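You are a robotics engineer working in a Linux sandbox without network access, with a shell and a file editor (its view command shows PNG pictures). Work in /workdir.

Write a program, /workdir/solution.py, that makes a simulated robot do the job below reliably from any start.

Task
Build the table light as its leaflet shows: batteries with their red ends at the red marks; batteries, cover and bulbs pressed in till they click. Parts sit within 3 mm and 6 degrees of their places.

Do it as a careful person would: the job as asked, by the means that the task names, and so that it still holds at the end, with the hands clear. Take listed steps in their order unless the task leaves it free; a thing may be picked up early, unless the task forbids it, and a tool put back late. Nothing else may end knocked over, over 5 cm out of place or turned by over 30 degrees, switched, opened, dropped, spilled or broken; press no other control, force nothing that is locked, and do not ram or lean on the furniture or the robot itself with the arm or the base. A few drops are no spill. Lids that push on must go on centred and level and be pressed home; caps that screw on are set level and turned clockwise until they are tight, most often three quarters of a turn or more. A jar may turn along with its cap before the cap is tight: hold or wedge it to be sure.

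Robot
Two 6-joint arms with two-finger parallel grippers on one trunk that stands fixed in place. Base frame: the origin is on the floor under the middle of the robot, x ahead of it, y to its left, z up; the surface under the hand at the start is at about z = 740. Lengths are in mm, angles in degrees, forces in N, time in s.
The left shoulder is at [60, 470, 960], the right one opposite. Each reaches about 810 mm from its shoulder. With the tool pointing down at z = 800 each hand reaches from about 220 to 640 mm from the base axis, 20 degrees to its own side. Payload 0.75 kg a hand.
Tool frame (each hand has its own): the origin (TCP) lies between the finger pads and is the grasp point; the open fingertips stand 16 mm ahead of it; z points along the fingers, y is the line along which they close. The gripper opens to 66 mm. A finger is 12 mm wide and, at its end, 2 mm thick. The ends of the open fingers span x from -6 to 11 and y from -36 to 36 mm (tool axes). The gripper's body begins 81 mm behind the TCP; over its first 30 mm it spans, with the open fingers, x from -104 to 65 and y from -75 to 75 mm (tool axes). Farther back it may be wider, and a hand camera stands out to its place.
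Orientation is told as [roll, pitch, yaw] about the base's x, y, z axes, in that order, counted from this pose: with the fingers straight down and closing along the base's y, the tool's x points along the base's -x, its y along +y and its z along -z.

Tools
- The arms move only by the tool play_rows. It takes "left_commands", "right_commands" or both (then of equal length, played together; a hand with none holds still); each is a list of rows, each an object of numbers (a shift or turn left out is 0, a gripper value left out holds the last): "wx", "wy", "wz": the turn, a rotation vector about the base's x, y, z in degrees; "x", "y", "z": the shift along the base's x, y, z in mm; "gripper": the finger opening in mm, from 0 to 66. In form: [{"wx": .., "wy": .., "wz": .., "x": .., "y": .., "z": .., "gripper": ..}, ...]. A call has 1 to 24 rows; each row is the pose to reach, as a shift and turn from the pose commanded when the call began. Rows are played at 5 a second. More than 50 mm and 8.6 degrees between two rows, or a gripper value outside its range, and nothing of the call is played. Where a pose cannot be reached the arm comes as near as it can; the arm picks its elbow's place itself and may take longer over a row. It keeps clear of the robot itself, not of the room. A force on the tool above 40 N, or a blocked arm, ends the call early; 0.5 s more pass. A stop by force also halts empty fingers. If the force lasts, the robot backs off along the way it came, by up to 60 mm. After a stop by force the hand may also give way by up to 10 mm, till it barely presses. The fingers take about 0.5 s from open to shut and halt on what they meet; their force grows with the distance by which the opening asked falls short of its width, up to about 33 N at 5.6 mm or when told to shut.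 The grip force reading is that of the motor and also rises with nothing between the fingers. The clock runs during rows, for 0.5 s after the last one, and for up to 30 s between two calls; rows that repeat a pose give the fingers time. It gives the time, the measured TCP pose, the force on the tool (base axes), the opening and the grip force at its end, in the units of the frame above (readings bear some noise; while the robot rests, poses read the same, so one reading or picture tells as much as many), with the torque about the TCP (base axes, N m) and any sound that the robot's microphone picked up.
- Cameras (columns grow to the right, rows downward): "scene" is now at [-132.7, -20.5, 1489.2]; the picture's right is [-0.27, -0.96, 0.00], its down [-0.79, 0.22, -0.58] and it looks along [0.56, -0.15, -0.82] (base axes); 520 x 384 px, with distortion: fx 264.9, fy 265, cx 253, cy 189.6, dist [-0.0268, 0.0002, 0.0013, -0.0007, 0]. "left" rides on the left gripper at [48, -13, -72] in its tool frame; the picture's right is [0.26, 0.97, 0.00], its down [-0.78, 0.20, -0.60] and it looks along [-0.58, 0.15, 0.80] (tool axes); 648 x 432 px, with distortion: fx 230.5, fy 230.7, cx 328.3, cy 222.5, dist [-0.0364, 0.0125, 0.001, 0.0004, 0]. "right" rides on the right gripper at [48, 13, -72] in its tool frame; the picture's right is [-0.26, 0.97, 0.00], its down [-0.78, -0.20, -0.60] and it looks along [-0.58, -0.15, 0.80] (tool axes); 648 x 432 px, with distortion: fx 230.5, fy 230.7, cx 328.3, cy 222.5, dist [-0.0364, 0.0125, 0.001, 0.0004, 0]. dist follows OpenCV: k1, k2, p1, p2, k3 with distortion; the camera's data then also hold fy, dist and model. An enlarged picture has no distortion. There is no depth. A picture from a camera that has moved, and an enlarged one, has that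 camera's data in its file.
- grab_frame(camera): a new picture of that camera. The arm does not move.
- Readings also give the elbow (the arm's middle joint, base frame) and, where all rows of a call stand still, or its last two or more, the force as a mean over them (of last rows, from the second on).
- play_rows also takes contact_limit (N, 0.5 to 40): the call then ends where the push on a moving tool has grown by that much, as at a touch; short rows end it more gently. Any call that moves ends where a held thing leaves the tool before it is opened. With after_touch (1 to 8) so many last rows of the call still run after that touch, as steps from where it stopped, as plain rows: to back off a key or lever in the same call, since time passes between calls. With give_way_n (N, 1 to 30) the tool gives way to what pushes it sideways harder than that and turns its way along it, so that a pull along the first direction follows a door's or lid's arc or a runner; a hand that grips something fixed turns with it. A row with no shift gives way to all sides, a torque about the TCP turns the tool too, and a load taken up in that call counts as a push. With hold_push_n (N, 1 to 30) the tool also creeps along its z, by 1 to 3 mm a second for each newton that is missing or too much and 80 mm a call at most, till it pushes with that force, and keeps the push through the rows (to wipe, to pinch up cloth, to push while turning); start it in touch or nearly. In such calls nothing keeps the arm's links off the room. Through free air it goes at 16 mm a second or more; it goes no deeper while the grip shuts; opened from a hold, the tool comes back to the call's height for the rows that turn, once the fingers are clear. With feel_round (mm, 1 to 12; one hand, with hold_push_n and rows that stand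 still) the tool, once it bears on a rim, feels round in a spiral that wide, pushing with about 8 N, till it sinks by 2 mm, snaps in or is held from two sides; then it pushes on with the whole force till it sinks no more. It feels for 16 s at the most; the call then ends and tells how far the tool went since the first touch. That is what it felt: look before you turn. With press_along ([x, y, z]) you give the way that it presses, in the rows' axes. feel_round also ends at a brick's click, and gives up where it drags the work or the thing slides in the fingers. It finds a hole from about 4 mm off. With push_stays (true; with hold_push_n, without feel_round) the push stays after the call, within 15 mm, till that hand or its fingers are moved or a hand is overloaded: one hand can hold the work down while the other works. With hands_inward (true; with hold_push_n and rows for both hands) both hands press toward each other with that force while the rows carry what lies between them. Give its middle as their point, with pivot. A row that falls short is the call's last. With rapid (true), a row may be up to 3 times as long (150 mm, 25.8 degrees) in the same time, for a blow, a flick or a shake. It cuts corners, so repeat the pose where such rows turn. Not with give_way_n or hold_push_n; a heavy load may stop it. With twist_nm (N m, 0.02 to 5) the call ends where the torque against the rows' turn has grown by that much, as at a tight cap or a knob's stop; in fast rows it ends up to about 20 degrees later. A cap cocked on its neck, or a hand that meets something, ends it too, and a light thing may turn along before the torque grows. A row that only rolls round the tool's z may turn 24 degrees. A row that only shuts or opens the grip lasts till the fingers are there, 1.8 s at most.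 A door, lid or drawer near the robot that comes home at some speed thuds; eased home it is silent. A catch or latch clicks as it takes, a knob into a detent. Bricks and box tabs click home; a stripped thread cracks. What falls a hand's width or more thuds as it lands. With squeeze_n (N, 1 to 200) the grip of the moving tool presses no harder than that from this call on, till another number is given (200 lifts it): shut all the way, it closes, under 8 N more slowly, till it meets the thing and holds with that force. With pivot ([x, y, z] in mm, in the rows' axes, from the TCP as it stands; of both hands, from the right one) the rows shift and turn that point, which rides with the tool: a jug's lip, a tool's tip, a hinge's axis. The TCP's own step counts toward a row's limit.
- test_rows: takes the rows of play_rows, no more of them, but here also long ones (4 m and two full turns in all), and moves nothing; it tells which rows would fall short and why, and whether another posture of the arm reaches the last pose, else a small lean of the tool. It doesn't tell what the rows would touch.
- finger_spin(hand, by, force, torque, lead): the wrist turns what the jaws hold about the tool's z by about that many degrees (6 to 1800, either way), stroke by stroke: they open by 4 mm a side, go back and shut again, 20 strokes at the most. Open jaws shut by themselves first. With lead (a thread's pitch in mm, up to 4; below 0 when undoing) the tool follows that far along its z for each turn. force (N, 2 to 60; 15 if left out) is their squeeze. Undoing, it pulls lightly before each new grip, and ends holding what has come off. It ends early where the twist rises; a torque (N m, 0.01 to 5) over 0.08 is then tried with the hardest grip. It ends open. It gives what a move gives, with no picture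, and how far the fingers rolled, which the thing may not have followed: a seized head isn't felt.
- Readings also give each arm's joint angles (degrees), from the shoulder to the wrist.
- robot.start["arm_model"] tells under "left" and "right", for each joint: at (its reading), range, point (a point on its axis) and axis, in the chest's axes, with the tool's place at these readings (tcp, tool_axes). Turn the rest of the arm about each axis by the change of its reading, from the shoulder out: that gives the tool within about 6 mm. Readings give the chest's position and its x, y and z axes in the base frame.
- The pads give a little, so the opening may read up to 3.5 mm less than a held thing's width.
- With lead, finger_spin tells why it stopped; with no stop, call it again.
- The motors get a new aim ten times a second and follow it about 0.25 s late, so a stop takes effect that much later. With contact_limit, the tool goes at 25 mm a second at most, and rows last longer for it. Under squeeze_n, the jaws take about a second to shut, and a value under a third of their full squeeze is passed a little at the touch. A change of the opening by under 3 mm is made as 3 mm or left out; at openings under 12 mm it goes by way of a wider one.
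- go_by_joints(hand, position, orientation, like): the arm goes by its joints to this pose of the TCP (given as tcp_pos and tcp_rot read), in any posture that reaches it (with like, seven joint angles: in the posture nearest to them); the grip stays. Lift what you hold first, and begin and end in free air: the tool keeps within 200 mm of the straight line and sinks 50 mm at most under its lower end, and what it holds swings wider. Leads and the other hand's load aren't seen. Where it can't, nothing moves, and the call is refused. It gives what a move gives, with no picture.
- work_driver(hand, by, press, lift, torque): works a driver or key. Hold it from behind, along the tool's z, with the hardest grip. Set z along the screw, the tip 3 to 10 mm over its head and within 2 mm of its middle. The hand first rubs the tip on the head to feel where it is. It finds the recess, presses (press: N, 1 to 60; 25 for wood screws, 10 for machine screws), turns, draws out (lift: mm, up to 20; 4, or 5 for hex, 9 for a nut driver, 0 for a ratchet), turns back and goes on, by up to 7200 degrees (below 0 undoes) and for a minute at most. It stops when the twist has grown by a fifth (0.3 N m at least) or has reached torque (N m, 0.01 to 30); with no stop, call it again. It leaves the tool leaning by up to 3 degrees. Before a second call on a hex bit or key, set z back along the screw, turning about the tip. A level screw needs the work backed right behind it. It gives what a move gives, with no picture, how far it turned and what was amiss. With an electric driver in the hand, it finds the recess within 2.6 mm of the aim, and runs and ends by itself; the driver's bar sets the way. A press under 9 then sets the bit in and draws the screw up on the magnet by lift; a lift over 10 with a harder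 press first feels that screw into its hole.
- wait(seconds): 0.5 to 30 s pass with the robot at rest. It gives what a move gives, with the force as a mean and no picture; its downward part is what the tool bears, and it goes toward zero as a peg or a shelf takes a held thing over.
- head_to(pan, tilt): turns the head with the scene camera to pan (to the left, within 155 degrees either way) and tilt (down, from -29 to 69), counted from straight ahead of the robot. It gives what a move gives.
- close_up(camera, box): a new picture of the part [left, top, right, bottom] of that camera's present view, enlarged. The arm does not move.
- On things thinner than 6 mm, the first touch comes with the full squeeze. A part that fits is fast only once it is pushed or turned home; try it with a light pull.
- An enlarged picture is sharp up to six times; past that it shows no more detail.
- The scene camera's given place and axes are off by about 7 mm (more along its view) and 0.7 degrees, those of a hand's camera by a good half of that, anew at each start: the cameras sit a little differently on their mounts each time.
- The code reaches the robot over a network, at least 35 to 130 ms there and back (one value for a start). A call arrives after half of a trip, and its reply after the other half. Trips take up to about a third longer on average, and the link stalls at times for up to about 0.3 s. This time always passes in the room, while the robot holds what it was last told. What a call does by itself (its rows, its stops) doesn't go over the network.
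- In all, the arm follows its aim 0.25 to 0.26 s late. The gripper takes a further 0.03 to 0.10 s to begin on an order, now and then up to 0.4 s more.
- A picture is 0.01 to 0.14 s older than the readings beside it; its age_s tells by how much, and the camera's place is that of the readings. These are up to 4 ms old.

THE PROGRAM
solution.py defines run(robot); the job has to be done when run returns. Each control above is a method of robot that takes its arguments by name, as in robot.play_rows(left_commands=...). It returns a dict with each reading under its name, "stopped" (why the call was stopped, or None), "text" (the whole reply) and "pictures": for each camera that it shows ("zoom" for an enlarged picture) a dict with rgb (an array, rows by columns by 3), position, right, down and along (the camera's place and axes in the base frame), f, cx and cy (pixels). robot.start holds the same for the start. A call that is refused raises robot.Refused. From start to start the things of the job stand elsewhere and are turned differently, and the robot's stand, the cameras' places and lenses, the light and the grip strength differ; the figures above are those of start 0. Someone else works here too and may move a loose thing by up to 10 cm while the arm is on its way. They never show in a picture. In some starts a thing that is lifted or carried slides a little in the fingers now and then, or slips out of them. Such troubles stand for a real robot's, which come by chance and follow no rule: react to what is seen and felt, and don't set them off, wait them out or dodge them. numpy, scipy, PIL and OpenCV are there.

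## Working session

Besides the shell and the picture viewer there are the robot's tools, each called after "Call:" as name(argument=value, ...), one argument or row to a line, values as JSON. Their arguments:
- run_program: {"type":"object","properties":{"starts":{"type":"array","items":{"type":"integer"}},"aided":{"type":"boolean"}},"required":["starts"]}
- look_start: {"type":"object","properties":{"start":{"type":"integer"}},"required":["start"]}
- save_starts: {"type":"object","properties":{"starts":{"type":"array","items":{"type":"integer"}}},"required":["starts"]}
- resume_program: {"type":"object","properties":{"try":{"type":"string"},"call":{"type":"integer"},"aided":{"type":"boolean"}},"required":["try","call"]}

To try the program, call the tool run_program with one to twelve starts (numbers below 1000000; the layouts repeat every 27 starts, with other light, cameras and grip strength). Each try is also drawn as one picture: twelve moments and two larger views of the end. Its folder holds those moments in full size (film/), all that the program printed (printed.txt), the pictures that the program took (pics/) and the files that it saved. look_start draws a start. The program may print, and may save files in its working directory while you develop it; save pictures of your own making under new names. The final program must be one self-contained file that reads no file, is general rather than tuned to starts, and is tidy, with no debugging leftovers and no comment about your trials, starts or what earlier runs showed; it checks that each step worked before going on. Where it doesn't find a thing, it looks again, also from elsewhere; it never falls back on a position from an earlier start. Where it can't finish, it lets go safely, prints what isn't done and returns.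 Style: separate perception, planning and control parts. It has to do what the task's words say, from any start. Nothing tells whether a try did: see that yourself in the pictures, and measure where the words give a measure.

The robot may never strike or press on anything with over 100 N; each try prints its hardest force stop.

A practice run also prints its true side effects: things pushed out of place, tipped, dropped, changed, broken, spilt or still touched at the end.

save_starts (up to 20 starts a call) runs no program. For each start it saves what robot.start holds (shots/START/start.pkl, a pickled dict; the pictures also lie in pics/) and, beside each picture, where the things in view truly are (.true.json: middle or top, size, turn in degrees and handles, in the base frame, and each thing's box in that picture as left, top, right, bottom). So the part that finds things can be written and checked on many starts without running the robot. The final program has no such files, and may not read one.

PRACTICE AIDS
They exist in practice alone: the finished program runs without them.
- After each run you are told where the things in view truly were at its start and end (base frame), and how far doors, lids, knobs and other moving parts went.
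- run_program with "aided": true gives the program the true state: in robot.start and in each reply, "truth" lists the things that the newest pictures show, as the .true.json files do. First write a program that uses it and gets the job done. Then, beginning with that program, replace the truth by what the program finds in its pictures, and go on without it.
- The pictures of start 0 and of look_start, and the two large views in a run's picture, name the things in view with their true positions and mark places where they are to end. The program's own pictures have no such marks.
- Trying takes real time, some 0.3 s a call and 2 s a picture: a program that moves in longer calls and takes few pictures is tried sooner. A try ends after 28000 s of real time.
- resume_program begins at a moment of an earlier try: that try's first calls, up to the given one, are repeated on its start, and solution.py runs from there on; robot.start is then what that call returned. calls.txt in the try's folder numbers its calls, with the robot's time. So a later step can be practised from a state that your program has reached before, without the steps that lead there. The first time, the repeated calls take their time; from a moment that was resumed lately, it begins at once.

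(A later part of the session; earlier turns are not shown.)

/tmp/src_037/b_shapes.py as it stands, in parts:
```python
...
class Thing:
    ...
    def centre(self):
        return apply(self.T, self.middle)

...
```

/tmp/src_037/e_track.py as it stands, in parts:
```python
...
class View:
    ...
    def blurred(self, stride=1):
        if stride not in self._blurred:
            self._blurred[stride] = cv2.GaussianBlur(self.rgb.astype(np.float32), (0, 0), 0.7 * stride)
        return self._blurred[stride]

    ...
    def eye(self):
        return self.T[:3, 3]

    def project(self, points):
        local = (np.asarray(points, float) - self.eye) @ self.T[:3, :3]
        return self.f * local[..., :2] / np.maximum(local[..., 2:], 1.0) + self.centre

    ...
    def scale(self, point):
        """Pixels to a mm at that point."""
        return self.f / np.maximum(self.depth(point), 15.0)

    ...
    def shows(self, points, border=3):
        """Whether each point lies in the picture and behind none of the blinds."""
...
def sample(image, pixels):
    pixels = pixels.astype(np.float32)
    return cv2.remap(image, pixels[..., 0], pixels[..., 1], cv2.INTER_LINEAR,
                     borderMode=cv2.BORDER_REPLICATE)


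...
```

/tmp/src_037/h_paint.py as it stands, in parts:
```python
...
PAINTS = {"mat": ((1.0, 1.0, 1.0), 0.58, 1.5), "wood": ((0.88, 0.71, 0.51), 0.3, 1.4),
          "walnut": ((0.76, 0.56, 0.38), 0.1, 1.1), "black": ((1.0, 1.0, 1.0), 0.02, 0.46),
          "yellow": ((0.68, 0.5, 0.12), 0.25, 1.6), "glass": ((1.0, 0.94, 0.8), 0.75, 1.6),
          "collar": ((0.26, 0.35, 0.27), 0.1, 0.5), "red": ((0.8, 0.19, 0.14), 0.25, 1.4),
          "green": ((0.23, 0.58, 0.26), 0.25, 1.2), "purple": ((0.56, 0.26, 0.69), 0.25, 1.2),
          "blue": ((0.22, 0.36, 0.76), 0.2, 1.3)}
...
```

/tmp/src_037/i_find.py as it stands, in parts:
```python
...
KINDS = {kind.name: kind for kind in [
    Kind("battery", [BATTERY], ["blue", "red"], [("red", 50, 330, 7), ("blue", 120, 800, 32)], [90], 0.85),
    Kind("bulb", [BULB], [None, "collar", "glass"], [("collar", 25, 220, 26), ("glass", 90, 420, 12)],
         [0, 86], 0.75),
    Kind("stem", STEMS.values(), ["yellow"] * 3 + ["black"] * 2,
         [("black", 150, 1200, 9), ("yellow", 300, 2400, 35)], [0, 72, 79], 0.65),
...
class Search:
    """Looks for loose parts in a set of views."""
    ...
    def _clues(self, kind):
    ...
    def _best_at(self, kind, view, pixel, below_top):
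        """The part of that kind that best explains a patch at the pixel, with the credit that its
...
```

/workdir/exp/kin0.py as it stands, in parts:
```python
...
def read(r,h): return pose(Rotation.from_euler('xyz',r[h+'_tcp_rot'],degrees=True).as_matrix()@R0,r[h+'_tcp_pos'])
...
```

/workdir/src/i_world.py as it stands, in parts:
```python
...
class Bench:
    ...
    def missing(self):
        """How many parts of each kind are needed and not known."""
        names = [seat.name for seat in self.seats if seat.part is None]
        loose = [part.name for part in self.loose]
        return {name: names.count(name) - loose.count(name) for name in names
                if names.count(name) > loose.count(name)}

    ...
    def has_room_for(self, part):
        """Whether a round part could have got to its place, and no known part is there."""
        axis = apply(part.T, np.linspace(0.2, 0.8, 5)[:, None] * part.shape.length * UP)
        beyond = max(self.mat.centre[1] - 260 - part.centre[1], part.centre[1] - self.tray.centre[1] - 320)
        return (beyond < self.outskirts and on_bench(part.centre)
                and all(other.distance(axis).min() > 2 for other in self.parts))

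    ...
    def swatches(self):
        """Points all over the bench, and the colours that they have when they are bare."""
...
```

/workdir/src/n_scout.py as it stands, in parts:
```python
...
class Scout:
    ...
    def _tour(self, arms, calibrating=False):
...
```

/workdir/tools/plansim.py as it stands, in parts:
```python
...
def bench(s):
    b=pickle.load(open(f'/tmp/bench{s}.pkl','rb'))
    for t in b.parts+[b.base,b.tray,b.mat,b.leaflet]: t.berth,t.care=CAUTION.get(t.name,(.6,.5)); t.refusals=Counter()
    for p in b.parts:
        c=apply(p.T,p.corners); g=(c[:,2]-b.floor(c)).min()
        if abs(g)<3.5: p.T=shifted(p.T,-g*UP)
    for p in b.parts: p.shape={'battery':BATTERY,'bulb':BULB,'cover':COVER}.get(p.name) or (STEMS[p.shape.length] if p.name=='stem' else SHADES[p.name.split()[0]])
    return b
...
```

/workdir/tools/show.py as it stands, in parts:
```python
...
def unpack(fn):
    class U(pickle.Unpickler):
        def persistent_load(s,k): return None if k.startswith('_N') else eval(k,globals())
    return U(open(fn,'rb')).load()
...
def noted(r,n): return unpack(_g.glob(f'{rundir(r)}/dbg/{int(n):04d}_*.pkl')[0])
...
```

```bash
cd /workdir; cat src/i_world.py src/i_gauge.py
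```

```text
# ======================================================================================
# The bench as it is known
# ======================================================================================

MOST_REFUSALS = 2  # after so many, a part is left in a seat though it does not click


class Seat:
    """A part's place on the base. Coming down, the part meets its guide at entry mm above it and
    may meet other things from clear mm on; it sits on the base, or on the part in another seat.
    Seats of a higher rank are tried first."""

    def __init__(self, name, shape, T, entry, clear=None, clicks=False, on=None, tolerance=0.45, rank=0):
        self.name, self.shape, self.T, self.clicks, self.on, self.rank = name, shape, T, clicks, on, rank
        self.entry, self.clear, self.tolerance = entry, clear or entry, tolerance
        self.part, self.mute = None, False  # what is in it, and whether that failed to click


def building_steps(colours, lengths):
    """The leaflet's steps in their order, each a list of seats."""
    batteries = [Seat("battery", BATTERY, on_axis(bay - (BATTERY_WITH_NUB / 2, 0, 0), (1, 0, 0)), 9.0, clicks=True)
                 for bay in BAYS]
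    cover = Seat("cover", COVER, pose(p=(0, HOLDER_Y, BOARD_TOP)), 12.0, clear=17.0, clicks=True)
    stems = [Seat("stem", STEMS[length], pose(p=hole - PEG * UP), PEG) for hole, length in zip(HOLES, lengths)]
    tops = [shifted(stem.T, stem.shape.length * UP) for stem in stems]
    bulbs = [Seat("bulb", BULB, shifted(top, -PIN * UP), PIN, clicks=True, on=stem, rank=stem.shape.length)
             for top, stem in zip(tops, stems)]
    shades = [Seat(colour + " shade", SHADES[colour], shifted(top, (1 - DISH_BELOW_TOP) * UP), 6.0,
                   clear=DISH_BELOW_TOP + BULB.length - PIN, on=stem, tolerance=0.9)
              for colour, top, stem in zip(colours, tops, stems)]
    return [batteries, [cover], stems, bulbs, shades]


class Bench:
    """What is known to be where."""

    def __init__(self, base, tray, mat, leaflet):
        self.base, self.tray, self.mat, self.leaflet = base, tray, mat, leaflet
        self.parts, self.clutter, self.seats = [], [], []
        self.outskirts = 0  # how much farther out than usual parts are sought, on either side

    @property
    def loose(self):
        return [part for part in self.parts if not self.is_seated(part)]

    @property
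    def riders(self):
        return [part for part in self.parts if self.is_seated(part)]

    def is_seated(self, part):
        return any(seat.part is part for seat in self.seats)

    def free_seats(self, part):
        return [seat for seat in self.seats if seat.part is None and seat.shape is part.shape]

    def seats_for(self, part):
        """The free seats in which the part is to be tried next."""
        turns = {seat: (part.refusals[seat.rank], -seat.rank) for seat in self.free_seats(part)}
        return [seat for seat in turns if turns[seat] == min(turns.values())]

    def has_choice(self, part, seat):
        """Whether a seat of another rank is free in which the part has not been tried."""
        return any(other.rank != seat.rank and not part.refusals[other.rank] for other in self.free_seats(part))

    def rule_out(self, part, seat):
        """Puts the seat, and all of its rank or a lower one, last for the part."""
        for other in self.free_seats(part):
            if other.rank <= seat.rank:
                part.refusals[other.rank] = MOST_REFUSALS

    def move_base(self, T):
        self.base.T = flat_pose(*flat_place(T))
        for seat in self.seats:
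            if seat.part:
                seat.part.T = self.base.T @ seat.T

    def move_mat(self, mat, T):
        """Moves a mat, and with it the parts that lie on it."""
        for part in self.loose:
            if mat.distance(np.r_[part.centre[:2], TABLE_Z + MAT_TOP / 2][None])[0] <= 0:
                part.T = T @ inv(mat.T) @ part.T
        mat.T = T

    def seat(self, part, seat, mute=False):
        seat.part, seat.mute, part.T = part, mute, self.base.T @ seat.T
        if seat.name == "cover":
            self.base.shape = COVERED_BASE
            self.parts = self.loose

    def forget(self, part):
        self.parts = [other for other in self.parts if other is not part]
        for seat in self.seats:
            if seat.part is part:
                seat.part = None

    def settle(self, part, eye=None):
        """Sets a part that is seen just over or under what it rests on onto that. Where it was seen
        from an eye, half of the gap is blamed on the range; gives the rest."""
        corners = apply(part.T, part.corners)
        over = (corners[:, 2] - self.floor(corners)).min()
        over = over / 2 if abs(over) < 5 else 0.0
        sight = UP if eye is None else unit(eye - part.centre)
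        part.T = shifted(part.T, -over * (UP + sight / max(sight[2], 0.6)))
        return over

    def missing(self):
        """How many parts of each kind are needed and not known."""
        names = [seat.name for seat in self.seats if seat.part is None]
        loose = [part.name for part in self.loose]
        return {name: names.count(name) - loose.count(name) for name in names
                if names.count(name) > loose.count(name)}

    def needs(self, shape):
        """Whether more seats wait for parts of the shape than such parts are known."""
        return (sum(seat.part is None and seat.shape is shape for seat in self.seats)
                > sum(part.shape is shape for part in self.loose))

    def has_room_for(self, part):
        """Whether a round part could have got to its place, and no known part is there."""
        axis = apply(part.T, np.linspace(0.2, 0.8, 5)[:, None] * part.shape.length * UP)
        beyond = max(self.mat.centre[1] - 260 - part.centre[1], part.centre[1] - self.tray.centre[1] - 320)
        return (beyond < self.outskirts and on_bench(part.centre)
                and all(other.distance(axis).min() > 2 for other in self.parts))

    def sight_blockers(self, but=None):
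        return [thing for thing in (self.base, self.tray, *self.parts) if thing is not but]

    def obstacles(self, but=None):
        return [TABLE, TRUNK, self.mat, self.leaflet, *self.clutter, *self.sight_blockers(but)]

    def floor(self, points):
        """The height of the table, or of the mat, rack or base on it, at each point."""
        height = np.zeros(points.shape[:-1])
        for thing in (self.mat, self.tray, self.base):
            local = apply(inv(thing.T), points)[..., :2]
            for xs, ys, zs in thing.shape.bounds:
                over = np.all((local > (xs[0], ys[0])) & (local < (xs[1], ys[1])), axis=-1)
                height = np.maximum(height, over * zs[1])
        return TABLE_Z + height

    def swatches(self):
        """Points all over the bench, and the colours that they have when they are bare."""
        lo, hi = self.mat.centre - 170, self.tray.centre + 170
        points = np.array([(x, y, 0.0) for x in np.arange(lo[0], hi[0], 12) for y in np.arange(lo[1], hi[1], 12)])
        points[:, 2] = self.floor(points)
        known = {0: PAINTS["wood"][0], MAT_TOP: PAINTS["mat"][0], BOARD_TOP: PAINTS["walnut"][0]}
        colours = np.array([known.get(z - TABLE_Z, (1.05, 0.87, 0.62)) for z in points[:, 2]])
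        return points, colours


# ======================================================================================
# Perception, part 6: measuring a known thing from close by
# ======================================================================================

GRIP_PLAY = spread(2.5, 0.5, 2.5, 3, 9, 2)  # how a part may sit between the pads, in the tool's axes


def likeness_of(part, view, bench):
    """How well a part's colours show in the view where it is believed to be; 1 is usual."""
    if part.name not in KINDS:
        return 1.0
    kind = KINDS[part.name]
    stencil = next(stencil for stencil in kind.stencils if stencil.shape is part.shape)
    painting = Painting(view, *bench.swatches(), (bench.tray, bench.base, bench.leaflet))
    for other in bench.parts:
        if other is not part and view.depth(other.centre) < view.depth(part.centre):
            painting.blank(other)
    return stencil.likeness([painting], part.T[None, :3, 3], part.T[None, :3, 2])[0] / kind.usual


def gauge_loose(part, view, bench, lenient=False):
    """Sets a part's pose by a close view, and tells whether it is there."""
    others, before, doubt = bench.sight_blockers(but=part), part.T, spread(4, 4, 2, 6, 6, 6)
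    fits = [track(part, [view], others, doubt), align(part, [view], others, doubt, 4.0)]
    if part.name in KINDS:
        fits = [refit(Thing(part.name, part.shape, fit.T), [view], others, spread(2, 2, 1.5, 5, 5, 5)) for fit in fits]
    fit = fits[fits[1].share * min(fits[1].count, 40) > (fits[0].share + 0.05) * min(fits[0].count, 40)]
    part.T = fit.T
    likeness = likeness_of(part, view, bench)
    note('loose', view, [part], others, share=fit.share, n=fit.count, like=likeness)  #D
    shown = fit.share > 0.45 and likeness * fit.share > 0.3 or fit.count > 70 and fit.share > 0.6
    if fit.count > 15 and (shown or lenient and fit.share > 0.35):
        return True
    part.T = before
    return False


def likelier_stem(stem, view, bench):
    """A stem of another length that fits the view clearly better than this lying one, or None."""
    def merit(rival):
        fit = align(rival, [view], bench.sight_blockers(but=stem), spread(1, 1, 1, 2, 2, 2), 1.5)
        return fit.count * (2 * fit.share - 1) + 15 * (rival.shape is stem.shape)

    best = max((Thing("stem", shape, stem.T @ pose(p=(stem.shape.length - length) * UP))
                for length, shape in STEMS.items()), key=merit)
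    return None if best.shape is stem.shape else best


def gauge_held(part, view, tool, others, play=GRIP_PLAY):
    """The fit of a part that is believed to sit between the pads of the tool."""
    pads = apply(tool, (PAD_X, 0, 10))
    J = lever(pads, part.centre) @ block_diag(tool[:3, :3], tool[:3, :3])
    doubt, best = J @ play @ J.T, None
    for swing in (0, -14, 14, -30, 30):
        start = twist_pose(np.r_[0, 0, 0, swing * tool[:3, 1]], pads) @ part.T
        for reach in (3.0, 7.0):
            fit = align(part, [view], others, doubt, reach, start)
            best = fit if best is None or fit.share > best.share + 0.03 else best
            if best.share > 0.78:
                return best
    return best


def gauge_guide(guide, view, others):
    """The fit of the thing that a part is to go on or into."""
    sway = 1.5 if guide.name == "stem" else 0.6
    doubt = spread(4, 4, 2.5, sway, sway, 2)
    fits = [align(guide, [view], others, 1.5 * doubt, 1.5, rough.T)
            for rough in (align(guide, [view], others, doubt, 4.0), track(guide, [view], others, doubt))]
    return max(fits, key=lambda fit: fit.share * min(fit.count, 40))


def gauge_ground(part, view, bench):
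    """Shifts the mats and the base on the map to how a close view shows them beside a part."""
    for thing in (bench.tray, bench.mat, bench.base):
        if thing.distance(part.centre[None])[0] < 40:
            fit = align(thing, [view], bench.sight_blockers(but=thing), spread(2, 2, 0.5, 0.1, 0.1, 0.3), 3.5)
            shift = twist_between(thing.T, fit.T, part.centre)[:3] * [1, 1, 0]
            note('ground', name=thing.name, share=fit.share, n=fit.count, shift=shift) if np.linalg.norm(shift) > 2 else None  #D
            if fit.count > 7 and fit.share > 0.8:
                thing.T = shifted(thing.T, shift)
    bench.move_base(bench.base.T)


def gauge_seated(part, view, bench):
    """The fit of a part that may be in its seat, in a view in which the base has been found."""
    return align(part, [view], bench.sight_blockers(but=part), spread(1.5, 1.5, 1.5, 1, 1, 1), 3.0)


def stands_there(part, view, bench):
    """Whether a view in which the base and the mats have been found shows the part at its pose."""
    fit = gauge_seated(part, view, bench)
    note('checkfree', name=part.name, share=fit.share, n=fit.count) if fit.share > .4 else None  #D
    return fit.count > 45 and fit.share > 0.62 and likeness_of(part, view, bench) > 0.3


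def like(shape, T, near):
    """Of the poses in which a part looks as it does at T, the one closest to near."""
    if isinstance(shape, Turned):
        return pose(rot(turn_between(near[:3, 2], T[:3, 2])) @ near[:3, :3], T[:3, 3])
    return T if T[:3, 0] @ near[:3, 0] > 0 else T @ pose(about(2, 180.0))
```

```bash
cd /workdir; cat > /tmp/t1.py <<'E'
import sys; sys.argv=['x']
__name__='m'
exec(open('/workdir/tools/show.py').read())
P=np.array([558,537,747.])
out=[]
for fn in sorted(_g.glob('/workdir/runs/039_start130/dbg/*_tour.pkl')):
    D=unpack(fn); v=D['view']
    if v.shows(P[None])[0]:
        out.append((fn[-13:-9],v.project(P).round(),round(v.scale(P),2),v.eye.round(), v.size))
for o in out[:30]: print(o)
E
python3 /tmp/t1.py
```

```text
('0041', array([ 58., 214.]), np.float64(1.46), array([ 612.,  329., 1028.]), array([648, 436]))
('0078', array([603., 289.]), np.float64(1.77), array([ 640.,  513., 1021.]), array([648, 436]))
('0091', array([515., 395.]), np.float64(1.51), array([ 633.,  436., 1018.]), array([648, 436]))
('0116', array([359., 409.]), np.float64(0.72), array([ 421.,  243., 1117.]), array([648, 436]))
('0159', array([320., 217.]), np.float64(1.55), array([ 574.,  594., 1030.]), array([648, 436]))
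('0182', array([128., 431.]), np.float64(0.9), array([ 584.,  294., 1096.]), array([648, 436]))
('0185', array([361., 408.]), np.float64(0.71), array([ 421.,  241., 1117.]), array([648, 436]))
('0232', array([331., 290.]), np.float64(1.51), array([ 578.,  527., 1027.]), array([648, 436]))
('0249', array([128., 431.]), np.float64(0.9), array([ 585.,  295., 1096.]), array([648, 436]))
('0252', array([360., 408.]), np.float64(0.71), array([ 421.,  241., 1117.]), array([648, 436]))
('0299', array([318., 222.]), np.float64(1.55), array([ 581.,  484., 1030.]), array([648, 436]))
('0320', array([360., 408.]), np.float64(0.71), array([ 420.,  242., 1119.]), array([648, 436]))
('0367', array([331., 284.]), np.float64(1.48), array([ 580.,  524., 1033.]), array([648, 436]))
('0384', array([128., 431.]), np.float64(0.91), array([ 586.,  296., 1097.]), array([648, 436]))
('0387', array([361., 408.]), np.float64(0.71), array([ 420.,  241., 1120.]), array([648, 436]))
('0434', array([332., 288.]), np.float64(1.5), array([ 579.,  525., 1029.]), array([648, 436]))
('0451', array([129., 431.]), np.float64(0.9), array([ 585.,  296., 1096.]), array([648, 436]))
('0454', array([358., 408.]), np.float64(0.71), array([ 422.,  241., 1116.]), array([648, 436]))
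('0501', array([318., 226.]), np.float64(1.56), array([ 577.,  488., 1027.]), array([648, 436]))
('0522', array([358., 407.]), np.float64(0.71), array([ 421.,  242., 1115.]), array([648, 436]))
('0568', array([331., 288.]), np.float64(1.49), array([ 577.,  527., 1031.]), array([648, 436]))
('0588', array([360., 408.]), np.float64(0.71), array([ 423.,  242., 1118.]), array([648, 436]))
('0635', array([318., 221.]), np.float64(1.56), array([ 579.,  483., 1028.]), array([648, 436]))
('0655', array([360., 408.]), np.float64(0.71), array([ 423.,  242., 1120.]), array([648, 436]))
('0702', array([319., 226.]), np.float64(1.53), array([ 579.,  485., 1032.]), array([648, 436]))
('0720', array([130., 432.]), np.float64(0.91), array([ 586.,  295., 1097.]), array([648, 436]))
('0723', array([358., 407.]), np.float64(0.71), array([ 422.,  243., 1117.]), array([648, 436]))
('0770', array([332., 291.]), np.float64(1.51), array([ 578.,  528., 1027.]), array([648, 436]))
('0790', array([359., 408.]), np.float64(0.71), array([ 423.,  240., 1118.]), array([648, 436]))
('0830', array([313., 210.]), np.float64(1.56), array([ 555.,  592., 1031.]), array([648, 436]))
```

```bash
cd /workdir; RAW=1 W=500 python3 tools/show.py 039_130 159 232 299; cat src/h_paint.py
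```

```text
# ======================================================================================
# Perception, part 4: telling things by their colours
# ======================================================================================

# Each paint's colour, in a light in which the mats read (1, 1, 1), and its range of brightness.
PAINTS = {"mat": ((1.0, 1.0, 1.0), 0.58, 1.5), "wood": ((0.88, 0.71, 0.51), 0.3, 1.4),
          "walnut": ((0.76, 0.56, 0.38), 0.1, 1.1), "black": ((1.0, 1.0, 1.0), 0.02, 0.46),
          "yellow": ((0.68, 0.5, 0.12), 0.25, 1.6), "glass": ((1.0, 0.94, 0.8), 0.75, 1.6),
          "collar": ((0.26, 0.35, 0.27), 0.1, 0.5), "red": ((0.8, 0.19, 0.14), 0.25, 1.4),
          "green": ((0.23, 0.58, 0.26), 0.25, 1.2), "purple": ((0.56, 0.26, 0.69), 0.25, 1.2),
          "blue": ((0.22, 0.36, 0.76), 0.2, 1.3)}
PAINT = {name: i for i, name in enumerate(PAINTS)}
LEVELS = 64
UNSEEN = LEVELS ** 3


def paint_table():
    """For each colour code, how likely it is each paint. The last code, UNSEEN, is none of them."""
    level = 1.6 * ((np.arange(LEVELS, dtype=np.float32) + 0.5) / LEVELS) ** 2
    rgb = np.stack(np.meshgrid(level, level, level, indexing="ij"), axis=-1).reshape(-1, 3)
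    hue, bright = rgb / rgb.sum(axis=1, keepdims=True), np.log(rgb.max(axis=1))
    likely = []
    for colour, dim, light in PAINTS.values():
        own = np.array(colour, np.float32) / sum(colour)
        width = 0.012 + 0.17 * np.linalg.norm(own - 1 / 3) + 0.005 / (rgb.max(axis=1) + 0.05)
        off = ((hue - own) ** 2).sum(axis=1) / width ** 2
        off += (np.maximum(np.maximum(np.log(dim) - bright, bright - np.log(light)), 0) / 0.1) ** 2
        likely.append((1 + off / 6) ** -8)
    likely = np.array(likely, np.float32).T
    return np.vstack([likely / (likely.sum(axis=1, keepdims=True) + 1e-5), np.zeros(len(PAINTS), np.float32)])


PAINT_TABLE = paint_table()


class Painting:
    """A view as colour codes, white-balanced on points whose colours are known, with the depth
    at which the scenery ends its sight."""

    def __init__(self, view, points, colours, scenery):
        self.view, seen = view, view.shows(points)
        picture = view.blurred()
        if seen.sum() > 20:
            white = np.median(sample(picture, view.project(points[seen])[None])[0] / colours[seen], axis=0)
        else:
            white = picture.mean(axis=(0, 1)) / PAINTS["wood"][0]
        level = np.minimum(np.sqrt(picture / (1.6 * np.maximum(white, 1))) * LEVELS, LEVELS - 1)
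        self.codes = level.astype(np.int32) @ np.array([LEVELS ** 2, LEVELS, 1], np.int32)
        self.codes[view.rgb.max(axis=2) == 0] = UNSEEN
        self.codes[[0, -1]] = self.codes[:, [0, -1]] = UNSEEN
        for blind in view.blinds:
            self._blank(apply(view.T, blind.corners))
        pixels = np.stack(np.meshgrid(*(np.arange(2, size + 4, 4) for size in view.size)), axis=-1)
        far = view.eye + 2000 * view.ray(pixels.reshape(-1, 2))
        met = [solid.met_at(apply(inv(thing.T), far), apply(inv(thing.T), view.eye), 0.0)
               for thing in scenery for solid in thing.shape.solids[:3]]
        self.depth = 2000 * np.min(met, axis=0).reshape(pixels.shape[:2])

    def _blank(self, corners):
        outline = cv2.convexHull(np.clip(self.view.project(corners), -2e4, 2e4).astype(np.int32))
        cv2.fillConvexPoly(self.codes, outline, UNSEEN)

    def blank(self, thing, solids=None, swell=1.5):
        """Takes what a known thing covers out of the picture."""
        if self.view.depth(apply(thing.T, thing.corners)).min() > 10:
            for solid in solids or thing.shape.solids:
                outward = np.sign(solid.corners - solid.corners.mean(axis=0))
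                self._blank(apply(thing.T, solid.corners + swell * outward))

    def share(self, *paints):
        return PAINT_TABLE[:, [PAINT[paint] for paint in paints]].sum(axis=1)[self.codes]

    def codes_at(self, points):
        u, v = np.moveaxis(np.clip(self.view.project(points) + 0.5, 0, self.view.size - 1).astype(int), -1, 0)
        return np.where(self.view.depth(points) < self.depth[v // 4, u // 4] + 14, self.codes[v, u], UNSEEN)


def far_apart(points, count):
    """So many of the points, spread evenly among them."""
    away, chosen = -np.linalg.norm(points - points.mean(axis=0), axis=1), []
    for i in range(count):
        chosen.append(points[away.argmax()])
        from_it = np.linalg.norm(points - chosen[-1], axis=1)
        away = np.minimum(away, from_it) if i else from_it
    return np.array(chosen)


class Stencil:
    """The paints that a turned shape shows, for each ten degrees between its axis and the line of
    sight: spots (along the axis as seen, across it, toward the eye) on each piece and round it."""

    def __init__(self, shape, paints, hollow=0.0):
        self.shape = shape
        own = sorted({PAINT[paint] for paint in paints if paint})
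        self.table = np.c_[PAINT_TABLE[:, own], 1 - PAINT_TABLE[:, own].sum(axis=1)]
        self.column = np.repeat(np.arange(len(own) + 1), 18)
        pieces = np.array([own.index(PAINT[paint]) if paint else len(own) + 1 for paint in paints] + [-1])
        sides = [self._side(angle, pieces, len(own), hollow) for angle in np.radians(np.arange(5, 180, 10))]
        self.spots, self.weights = (np.array(part, np.float32) for part in zip(*sides))

    def _side(self, angle, pieces, count, hollow):
        sin, cos, origin = np.sin(angle), np.cos(angle), np.array([30, 30])
        drawn = np.full((60, 140), -1, np.int32)
        for i, solid in list(enumerate(self.shape.solids))[::1 if cos > 0 else -1]:
            flat = solid.corners @ np.array([[-cos, 0, sin], [0, 1, 0]]).T + origin
            cv2.fillConvexPoly(drawn, cv2.convexHull(np.round(flat).astype(np.int32)), i)
        away = cv2.distanceTransform((drawn < 0).astype(np.uint8), cv2.DIST_L2, 3)
        v, u = np.mgrid[:60, :140] - origin[:, None, None]
        through = np.all([np.hypot((u - z * sin) / cos, v) < hollow for z in (0, self.shape.length)], axis=0)
        inner = [cv2.distanceTransform(((pieces[drawn] == i) & ~through).astype(np.uint8), cv2.DIST_L2, 3)
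                 for i in range(count)]
        masks = [depth > np.clip(depth.max() - 1, 1, 2.2) for depth in inner]
        spots, weights = [], []
        for mask in masks + [(away > 3) & (away < 6)]:
            every = np.c_[u[mask], v[mask]] if mask.any() else np.zeros((1, 2))
            chosen = far_apart(every, 18)
            depth = np.clip(chosen[:, 0] / sin, 0, self.shape.length) * cos if sin > 0.5 else \
                np.full(18, self.shape.length * max(cos, 0))
            spots.append(np.c_[chosen, depth])
            weights.append(np.full(18, min(np.sqrt(mask.sum()), 12.0)))
        return np.vstack(spots), np.concatenate(weights) / np.sum(weights)

    def likeness(self, paintings, origins, axes):
        """How well the shape at each origin and axis agrees with the paintings, from 0 to 1."""
        hits = np.full((len(axes), self.column.max() + 1), 0.03, np.float32)
        seen = np.full_like(hits, 0.07)
        for painting in paintings:
            eye = painting.view.eye
            sight = unit(eye - origins - axes * self.shape.length / 2)
            cos = (sight * axes).sum(axis=1, keepdims=True)
            along = unit(axes - cos * sight)
            side = (np.degrees(np.arccos(np.clip(cos[:, 0], -0.999, 0.999))) / 10).astype(int)
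            points = origins[:, None] + self.spots[side] @ np.stack([along, np.cross(sight, along), sight], axis=1)
            codes = painting.codes_at(points)
            weight = self.weights[side] * (codes != UNSEEN)
            hits += (weight * self.table[codes, self.column]).reshape(len(axes), -1, 18).sum(axis=2)
            seen += weight.reshape(len(axes), -1, 18).sum(axis=2)
        share, weight = hits / seen, np.sqrt(seen[:, :-1])
        return share[:, -1] * np.exp((weight * np.log(share[:, :-1])).sum(axis=1) / weight.sum(axis=1))
```

View /workdir/v/a.png

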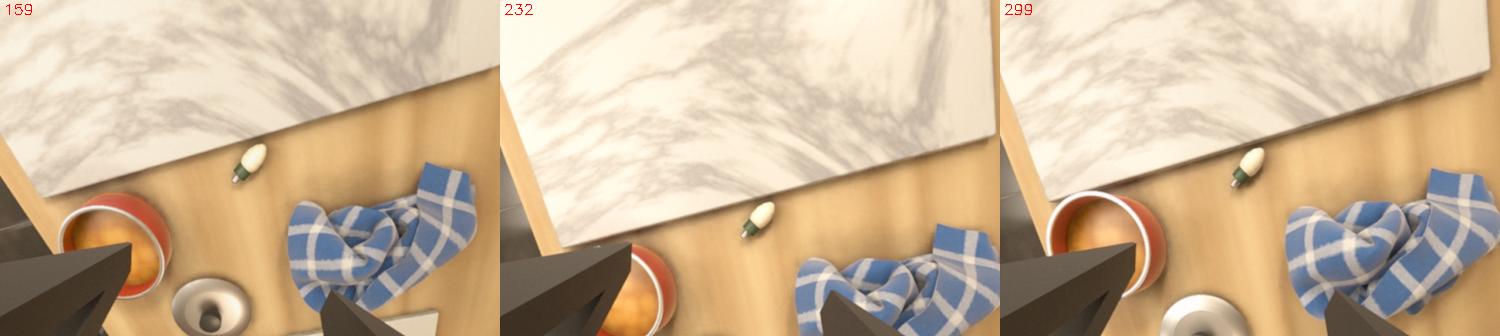

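```bash
cd /workdir; cat > /tmp/t2.py <<'E'
import sys; sys.argv=['x']
__name__='m'
exec(open('/workdir/tools/show.py').read())
b=unpack('/workdir/runs/039_start130/dbg/state_1026.pkl'); bench=b.bench
print(bench.outskirts, bench.missing(), [(c.centre.round()) for c in bench.clutter])
P=np.array([558,537,747.])
pts,cols=bench.swatches()
for n in (78,159,232,299):
    v=noted('039_130',n)['view']
    seen=v.shows(pts); pic=v.blurred()
    w=np.median(sample(pic,v.project(pts[seen])[None])[0]/cols[seen],axis=0) if seen.sum()>20 else None
    print(n,'seen',seen.sum(),w,pic.mean(axis=(0,1))/PAINTS['wood'][0], 'wood near', sample(pic,v.project(P+[[0,-25,-7]])[None])[0]/PAINTS['wood'][0])
    s=Search(bench,[v]); 
    cl=[(c[1].round(),c[2]) for c in s._clues(KINDS['bulb'])]
    print(' clues',cl, v.project(P).round())
    for view,px,bt in s._clues(KINDS['bulb']):
        p=s._best_at(KINDS['bulb'],view,px,bt)
        print('  ',px.round(),p and (p.centre.round(),round(p.credit,2),p.dbg,bench.has_room_for(p)))
E
python3 /tmp/t2.py
```

```text
240 {'bulb': 1} [array([477., 402., 757.]), array([569., 555., 765.]), array([676., 454., 765.])]
78 seen 0 None [178.95 178.25 180.49] wood near [[243.11 227.42 192.65]]
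 clues [(array([590., 305.]), 12), (array([422., 163.]), 12), (array([466., 129.]), 12)] [603. 289.]
   [590. 305.] (array([566., 541., 757.]), np.float64(0.37), (np.float64(0.69), 0.65), True)
   [422. 163.] (array([660., 471., 761.]), np.float64(0.18), (np.float64(0.52), 0.46), True)
   [466. 129.] (array([635., 457., 759.]), np.float64(0.14), (np.float64(0.46), 0.44), True)
159 seen 61 [200.09 181.67 152.1 ] [196.27 204.68 223.95] wood near [[243.13 228.41 191.73]]
 clues [(array([313., 223.]), 26), (array([195., 369.]), 12), (array([186., 300.]), 12)] [320. 217.]
   [313. 223.] (array([559., 546., 785.]), np.float64(0.14), (np.float64(0.44), 0.48), True)
   [195. 369.] (array([445., 454., 754.]), np.float64(0.06), (np.float64(0.48), 0.17), True)
   [186. 300.] None
232 seen 0 None [221.84 239.86 274.56] wood near [[259.1  245.03 208.19]]
 clues [(array([397., 410.]), 12), (array([503., 384.]), 12), (array([414., 361.]), 12), (array([470., 349.]), 12), (array([596., 323.]), 12), (array([ 74., 261.]), 12), (array([144., 193.]), 12), (array([106., 184.]), 12), (array([ 21., 122.]), 12), (array([119., 108.]), 12)] [331. 290.]
   [397. 410.] (array([584., 455., 759.]), np.float64(0.13), (np.float64(0.5), 0.36), True)
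   [503. 384.] None
   [414. 361.] (array([595., 481., 749.]), np.float64(0.06), (np.float64(0.44), 0.21), True)
   [470. 349.] (array([636., 480., 760.]), np.float64(0.18), (np.float64(0.6), 0.39), True)
   [596. 323.] (array([705., 486., 755.]), np.float64(0.07), (np.float64(0.42), 0.25), True)
   [ 74. 261.] None
   [144. 193.] None
   [106. 184.] (array([424., 632., 759.]), np.float64(0.01), (np.float64(0.41), 0.03), True)
   [ 21. 122.] (array([393., 677., 759.]), np.float64(0.04), (np.float64(0.46), 0.11), True)
   [119. 108.] None
299 seen 8 None [203.98 215.67 241.08] wood near [[250.7  237.98 203.62]]
 clues [(array([401., 383.]), 12), (array([491., 302.]), 12), (array([130., 273.]), 12), (array([231., 191.]), 12), (array([232., 126.]), 12), (array([137., 124.]), 12), (array([ 82., 115.]), 12), (array([116.,  11.]), 12)] [318. 222.]
   [401. 383.] (array([587., 428., 759.]), np.float64(0.18), (np.float64(0.58), 0.42), True)
   [491. 302.] (array([655., 457., 759.]), np.float64(0.22), (np.float64(0.58), 0.49), True)
   [130. 273.] None
   [231. 191.] (array([507., 563., 757.]), np.float64(0.07), (np.float64(0.51), 0.19), True)
   [232. 126.] (array([527., 600., 758.]), np.float64(0.07), (np.float64(0.57), 0.16), True)
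   [137. 124.] (array([466., 620., 757.]), np.float64(0.0), (np.float64(0.49), 0.0), True)
   [ 82. 115.] None
   [116.  11.] None
```

```bash
cd /workdir; cat src/g_eyes.py; cat src/p_build.py
```

```text
# ======================================================================================
# Perception, part 3: taking pictures
# ======================================================================================

OVERVIEW_FOCAL = 1300.0
# The bench as rows of (x range, y range, height), for the scene camera to cover.
OVERVIEW_ROWS = [((170, 420), (-580, 540), 750), ((420, 760), (-640, 560), 750)]


def said_pose(picture):
    U, _, V = np.linalg.svd(np.c_[picture["right"], picture["down"], picture["along"]])
    return pose(U @ V, picture["position"])


def pixel_of(lens, slopes):
    """Where rays (x/z, y/z) fall in a camera's plain picture."""
    k = np.r_[lens.get("dist", np.zeros(5))]
    r2 = (slopes ** 2).sum(axis=-1, keepdims=True)
    return lens["f"] * slopes * (1 + k[0] * r2 + k[1] * r2 ** 2) + (lens["cx"], lens["cy"])


def slopes_to(T, points):
    local = apply(inv(T), points)
    return local[..., :2] / np.maximum(local[..., 2:], 10.0)


class Eyes:
    """Turns the cameras' pictures into calibrated views."""

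    def __init__(self, robot, calibration):
        self.robot, self.calibration = robot, calibration
        self.lens = robot.start["pictures"]

    def _close_up(self, camera, middle, width):
        """An enlargement of so many pixels' width round the middle."""
        size = np.array(self.lens[camera]["rgb"].shape[1::-1])
        box = np.round(size * np.clip(width / size[0], 1 / 6, 1.0)).astype(int)
        corner = np.clip(np.round(middle - box / 2), 0, size - box).astype(int)
        reply = self.robot.close_up(camera=camera, box=[*corner.tolist(), *(corner + box).tolist()])
        return reply["pictures"]["zoom"]

    def _close_up_of(self, camera, T, points, least):
        lens = self.lens[camera]
        size = np.array(lens["rgb"].shape[1::-1])
        pixels = np.clip(pixel_of(lens, np.clip(slopes_to(T, points), -2, 2)), 0, size)
        lo, hi = pixels.min(axis=0), pixels.max(axis=0)
        return self._close_up(camera, (lo + hi) / 2, max(((hi - lo) / size).max(), least) * size[0])

    def _view(self, picture, source=None, blinds=()):
        source = source or ("scene", None, said_pose(picture))
        return View(picture["rgb"], picture["f"], (picture["cx"], picture["cy"]),
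                    self.calibration.camera(source), blinds, source)

    def from_hand(self, arm, points, least=0.3):
        """A view from the hand that just holds the points, and at least that share of the field."""
        picture = self._close_up_of(arm.hand, arm.tool @ arm.mount, points, least)
        source = (arm.hand, arm.q, forward(arm.hand, arm.q) @ arm.said_mount)
        note('~drift', hand=arm.hand, d=twist_between(source[2], said_pose(picture)))  #D
        return self._view(picture, source, finger_blinds(arm.mount, arm.width))

    def from_head(self, points):
        T = self.calibration.camera(("scene", None, said_pose(self.whole)))
        return self._view(self._close_up_of("scene", T, points, 0.0))

    def aim_head(self, pan, tilt):
        self.robot.head_to(pan=pan, tilt=tilt)
        self.whole = self.robot.grab_frame(camera="scene")["pictures"]["scene"]

    def overview(self):
        """The whole bench, stitched from enlargements of the scene camera's picture."""
        width = self.whole["rgb"].shape[1] * self.whole["f"] / OVERVIEW_FOCAL
        tiles = []
        for xs, ys, z in OVERVIEW_ROWS:
            corners = [(x, y, z) for x in xs for y in ys]
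            pixels = pixel_of(self.whole, slopes_to(said_pose(self.whole), corners))
            lo, hi = pixels.min(axis=0), pixels.max(axis=0)
            count = int(np.ceil((hi[0] - lo[0]) / (0.93 * width)))
            for u in np.linspace(lo[0] + width / 2, hi[0] - width / 2, count):
                tiles.append(self._close_up("scene", np.array([u, (lo[1] + hi[1]) / 2]), width))
        return self._view(stitch(tiles, self.whole))


def stitch(tiles, whole):
    """One picture from enlargements of the whole one, each brought to the whole one's colours."""
    spans = [(np.array([[0, 0], tile["rgb"].shape[1::-1]]) - (tile["cx"], tile["cy"])) / tile["f"]
             for tile in tiles]
    lo, hi = np.min(spans, axis=(0, 1)), np.max(spans, axis=(0, 1))
    size, centre = tuple(((hi - lo) * OVERVIEW_FOCAL).astype(int).tolist()), -lo * OVERVIEW_FOCAL
    rgb = np.zeros((size[1], size[0], 3), np.uint8)
    for tile, span in zip(tiles, spans):
        (u0, v0), (u1, v1) = np.maximum(np.round(pixel_of(whole, span)), 0).astype(int)
        gain = whole["rgb"][v0:v1, u0:u1].mean(axis=(0, 1)) / tile["rgb"].mean(axis=(0, 1))
        k = OVERVIEW_FOCAL / tile["f"]
        M = np.c_[k * np.eye(2), centre - k * np.array([tile["cx"], tile["cy"]])]
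        inside = cv2.warpAffine(np.full(tile["rgb"].shape[:2], 255, np.uint8), M, size) == 255
        rgb[inside] = cv2.warpAffine(np.clip(tile["rgb"] * gain, 0, 255), M, size)[inside]
    return dict(tiles[0], rgb=rgb, f=OVERVIEW_FOCAL, cx=centre[0], cy=centre[1])


# ======================================================================================
# Control, part 5: the job
# ======================================================================================

MOST_FUTILE_MOVES = 14  # in a row, without one more seat filled


class Builder:
    """Works through the leaflet's steps."""

    def __init__(self, robot):
        self.crew = Crew(robot)
        self.scout = Scout(self.crew)
        self.steps, self.planner, self.bench = [], None, None

    def prepare(self):
        self.steps = self.scout.survey()
        self.bench = self.scout.bench
        self.planner = Planner(self.crew.arms, self.bench, self.steps)

    def build(self):
        """Works on the first step that is not done, and looks the work over as each step ends."""
        least, futile, upset = len(self.bench.seats), 0, False
        while futile < MOST_FUTILE_MOVES:
            seats = next(filter(None, ([seat for seat in step if seat.part is None] for step in self.steps)), None)
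            if seats is None:
                return
            checkpoint(self)  #D
            try:
                if upset:
                    self.start_afresh()
                self.work_on(seats)
                if all(seat.part for seat in seats):
                    self.scout.look_over()
                upset = False
            except Trouble as trouble:
                print(trouble)
                note('TROUBLE', why='UPSET ' + str(trouble))  #D
                futile, upset = futile + 3, True
            left = sum(seat.part is None for seat in self.bench.seats)
            least, futile = min(least, left), (futile + 1) * (left >= least)
        raise Trouble("too many attempts")

    def start_afresh(self):
        """Empties the hands and maps the bench anew."""
        for arm in self.crew.arms:
            self.crew.retire(arm, self.bench)
        self.scout.take_stock()

    def work_on(self, seats):
        """Makes one move toward filling the seats, or recovers from its failure."""
        carry = Carry(self.crew, self.planner, self.choose(seats))
        move = carry.move  #D
        note('MOVE', part=move.part.name, at=move.part.centre.round(), arm=move.arm.hand, cost=move.cost, to=move.spot.T[:3, 3].round(), seat=bool(move.spot.seat))  #D
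        try:
            carry.pick()
        except Trouble as trouble:
            if not carry.holding:
                return self.recover(carry, trouble)
        self.deliver(carry)
        self.crew.back_off(carry.arm)

    def choose(self, seats):
        """The next move; where there is none, the bench is looked over and rearranged for one."""
        planner = self.planner
        self.place_base()
        for looks_left in (2, 1, 0):
            move = seats[0].name != "bulb" and planner.securing_move()
            move = move or planner.next_move(seats) or planner.next_move(seats, leeway=2.5)
            if not move and self.move_base(planner.best_drag(1.0, urgent=seats)):
                move = planner.next_move(seats)
            move = move or next(filter(None, map(planner.clearing_move, planner.in_the_way(seats))), None)
            if move:
                return move
            if looks_left:
                self.scout.take_stock()
                self.place_base()
        raise Trouble(f"no way is found to bring a {seats[0].name} to its place")

    def deliver(self, carry):
        """Puts a held part where it is to go, or else where it can wait."""
        spot, searches, shifted_base = carry.move.spot, 2, False
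        for _ in range(10):
            try:
                if shifted_base:
                    self.scout.look_over()
                    if spot.guide not in self.bench.sight_blockers():
                        raise Trouble(f"the {spot.guide.name} is gone")
                return Placing(carry, spot).carry_out()
            except Trouble as trouble:
                if not carry.holding:
                    return self.recover(carry, trouble)
                print(trouble)
                note('TROUBLE', why=str(trouble))  #D
                self.crew.back_off(carry.arm)
                if not isinstance(trouble, Misfit):
                    carry.arm.misses.append(carry.aimed)
                shifted_base = isinstance(trouble, Lost) and spot.seat is not None and searches > 0
                searches -= shifted_base
                if not shifted_base:
                    held = carry.arm, carry.part, carry.grip
                    spot = (isinstance(trouble, Misfit) and self.planner.seat_for(*held)
                            or self.planner.rest_for(*held, but=spot) or carry.origin)
        raise Trouble(f"{carry.part.name}: it cannot be put down")

    def recover(self, carry, trouble):
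        """Frees the empty hand, and finds out what has become of its part."""
        print(trouble)
        note('TROUBLE', why=str(trouble))  #D
        arm = carry.arm
        if arm.load is not None:
            carry.part.T, arm.load = arm.tool @ carry.hold, None
        self.crew.back_off(arm)
        if self.bench.is_seated(carry.part):
            return
        if not isinstance(trouble, Lost):
            arm.misses.append(carry.aimed)
        if isinstance(trouble, Blocked) or not isinstance(trouble, Lost) and self.scout.finds(carry.part):
            self.scout.look_over()
        else:
            self.scout.seek(carry.part)

    def place_base(self):
        """Draws the base to where the arms can work on it, unless it has been found fit there."""
        for _ in range(4):
            if self.planner.base_is_settled() or not self.move_base(self.planner.best_drag(4.0)):
                return

    def move_base(self, plan):
        """Drags the base by the plan and finds it again; tells whether there was a plan."""
        if plan is None:
            return False
        arm, grip, path = plan
        try:
            self.drag(arm, grip, path)
        except Trouble as trouble:
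            print(trouble)
            note('TROUBLE', why=str(trouble))  #D
            arm.misses.append(path[0] @ grip.T)
            arm.set_opening(grip.width + 10)
            self.crew.back_off(arm)
        self.scout.look_over()
        return True

    def drag(self, arm, grip, path):
        crew, bench, opening = self.crew, self.bench, grip.width + 10
        crew.travel(arm, arm.posture_for(shifted(path[0] @ grip.T, HOVER * UP)), bench.obstacles(), FULL_OPENING)
        view = crew.eyes.from_hand(arm, apply(bench.base.T, bench.base.corners), 0.55)
        seen = gauge_guide(bench.base, view, bench.parts)
        note('dragfrom', view, [Thing('base', bench.base.shape, seen.T)], share=seen.share, d=twist_between(bench.base.T, seen.T), at=flat_place(path[0]), to=flat_place(path[-1]))  #D
        if seen.share < 0.6:
            raise Lost("base: not found where it was")
        sag = take_hold(arm, seen.T @ grip.T, grip, opening)
        level = shifted(path, (seen.T[2, 3] - TABLE_Z) * UP) @ grip.T
        arm.follow(list(arm.posture_for(level[2::2])), speed=18)
        note('dragged', off=twist_between(level[-1], arm.tool), f=arm.force, w=arm.width)  #D
        arm.relax(sag)
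        bench.move_base(arm.tool @ inv(grip.T))
        arm.set_opening(opening)
        arm.glide(shifted(arm.tool, HOVER * UP), 9, sag)

    def finish(self):
        """Lets go of what is still held, clears the hands and tells what is not done."""
        if self.bench:
            for arm in self.crew.arms:
                try:
                    self.crew.retire(arm, self.bench)
                except Trouble as trouble:
                    print(f"The {arm.hand} hand could not be parked: {trouble}")
        open_seats = [seat.name for step in self.steps for seat in step if seat.part is None]
        open_seats += [f"the click of a {seat.name}" for step in self.steps for seat in step if seat.mute]
        if not self.steps or open_seats:
            print("Not done:", ", ".join(open_seats) or "the whole light")
        else:
            print("The light is built.")


def run(robot):
    builder = Builder(robot)
    try:
        builder.prepare()
        builder.build()
    except Exception as fault:
        print("Stopped:", fault)
        import traceback; traceback.print_exc() if not isinstance(fault, Trouble) else None  #D
    builder.finish()
```

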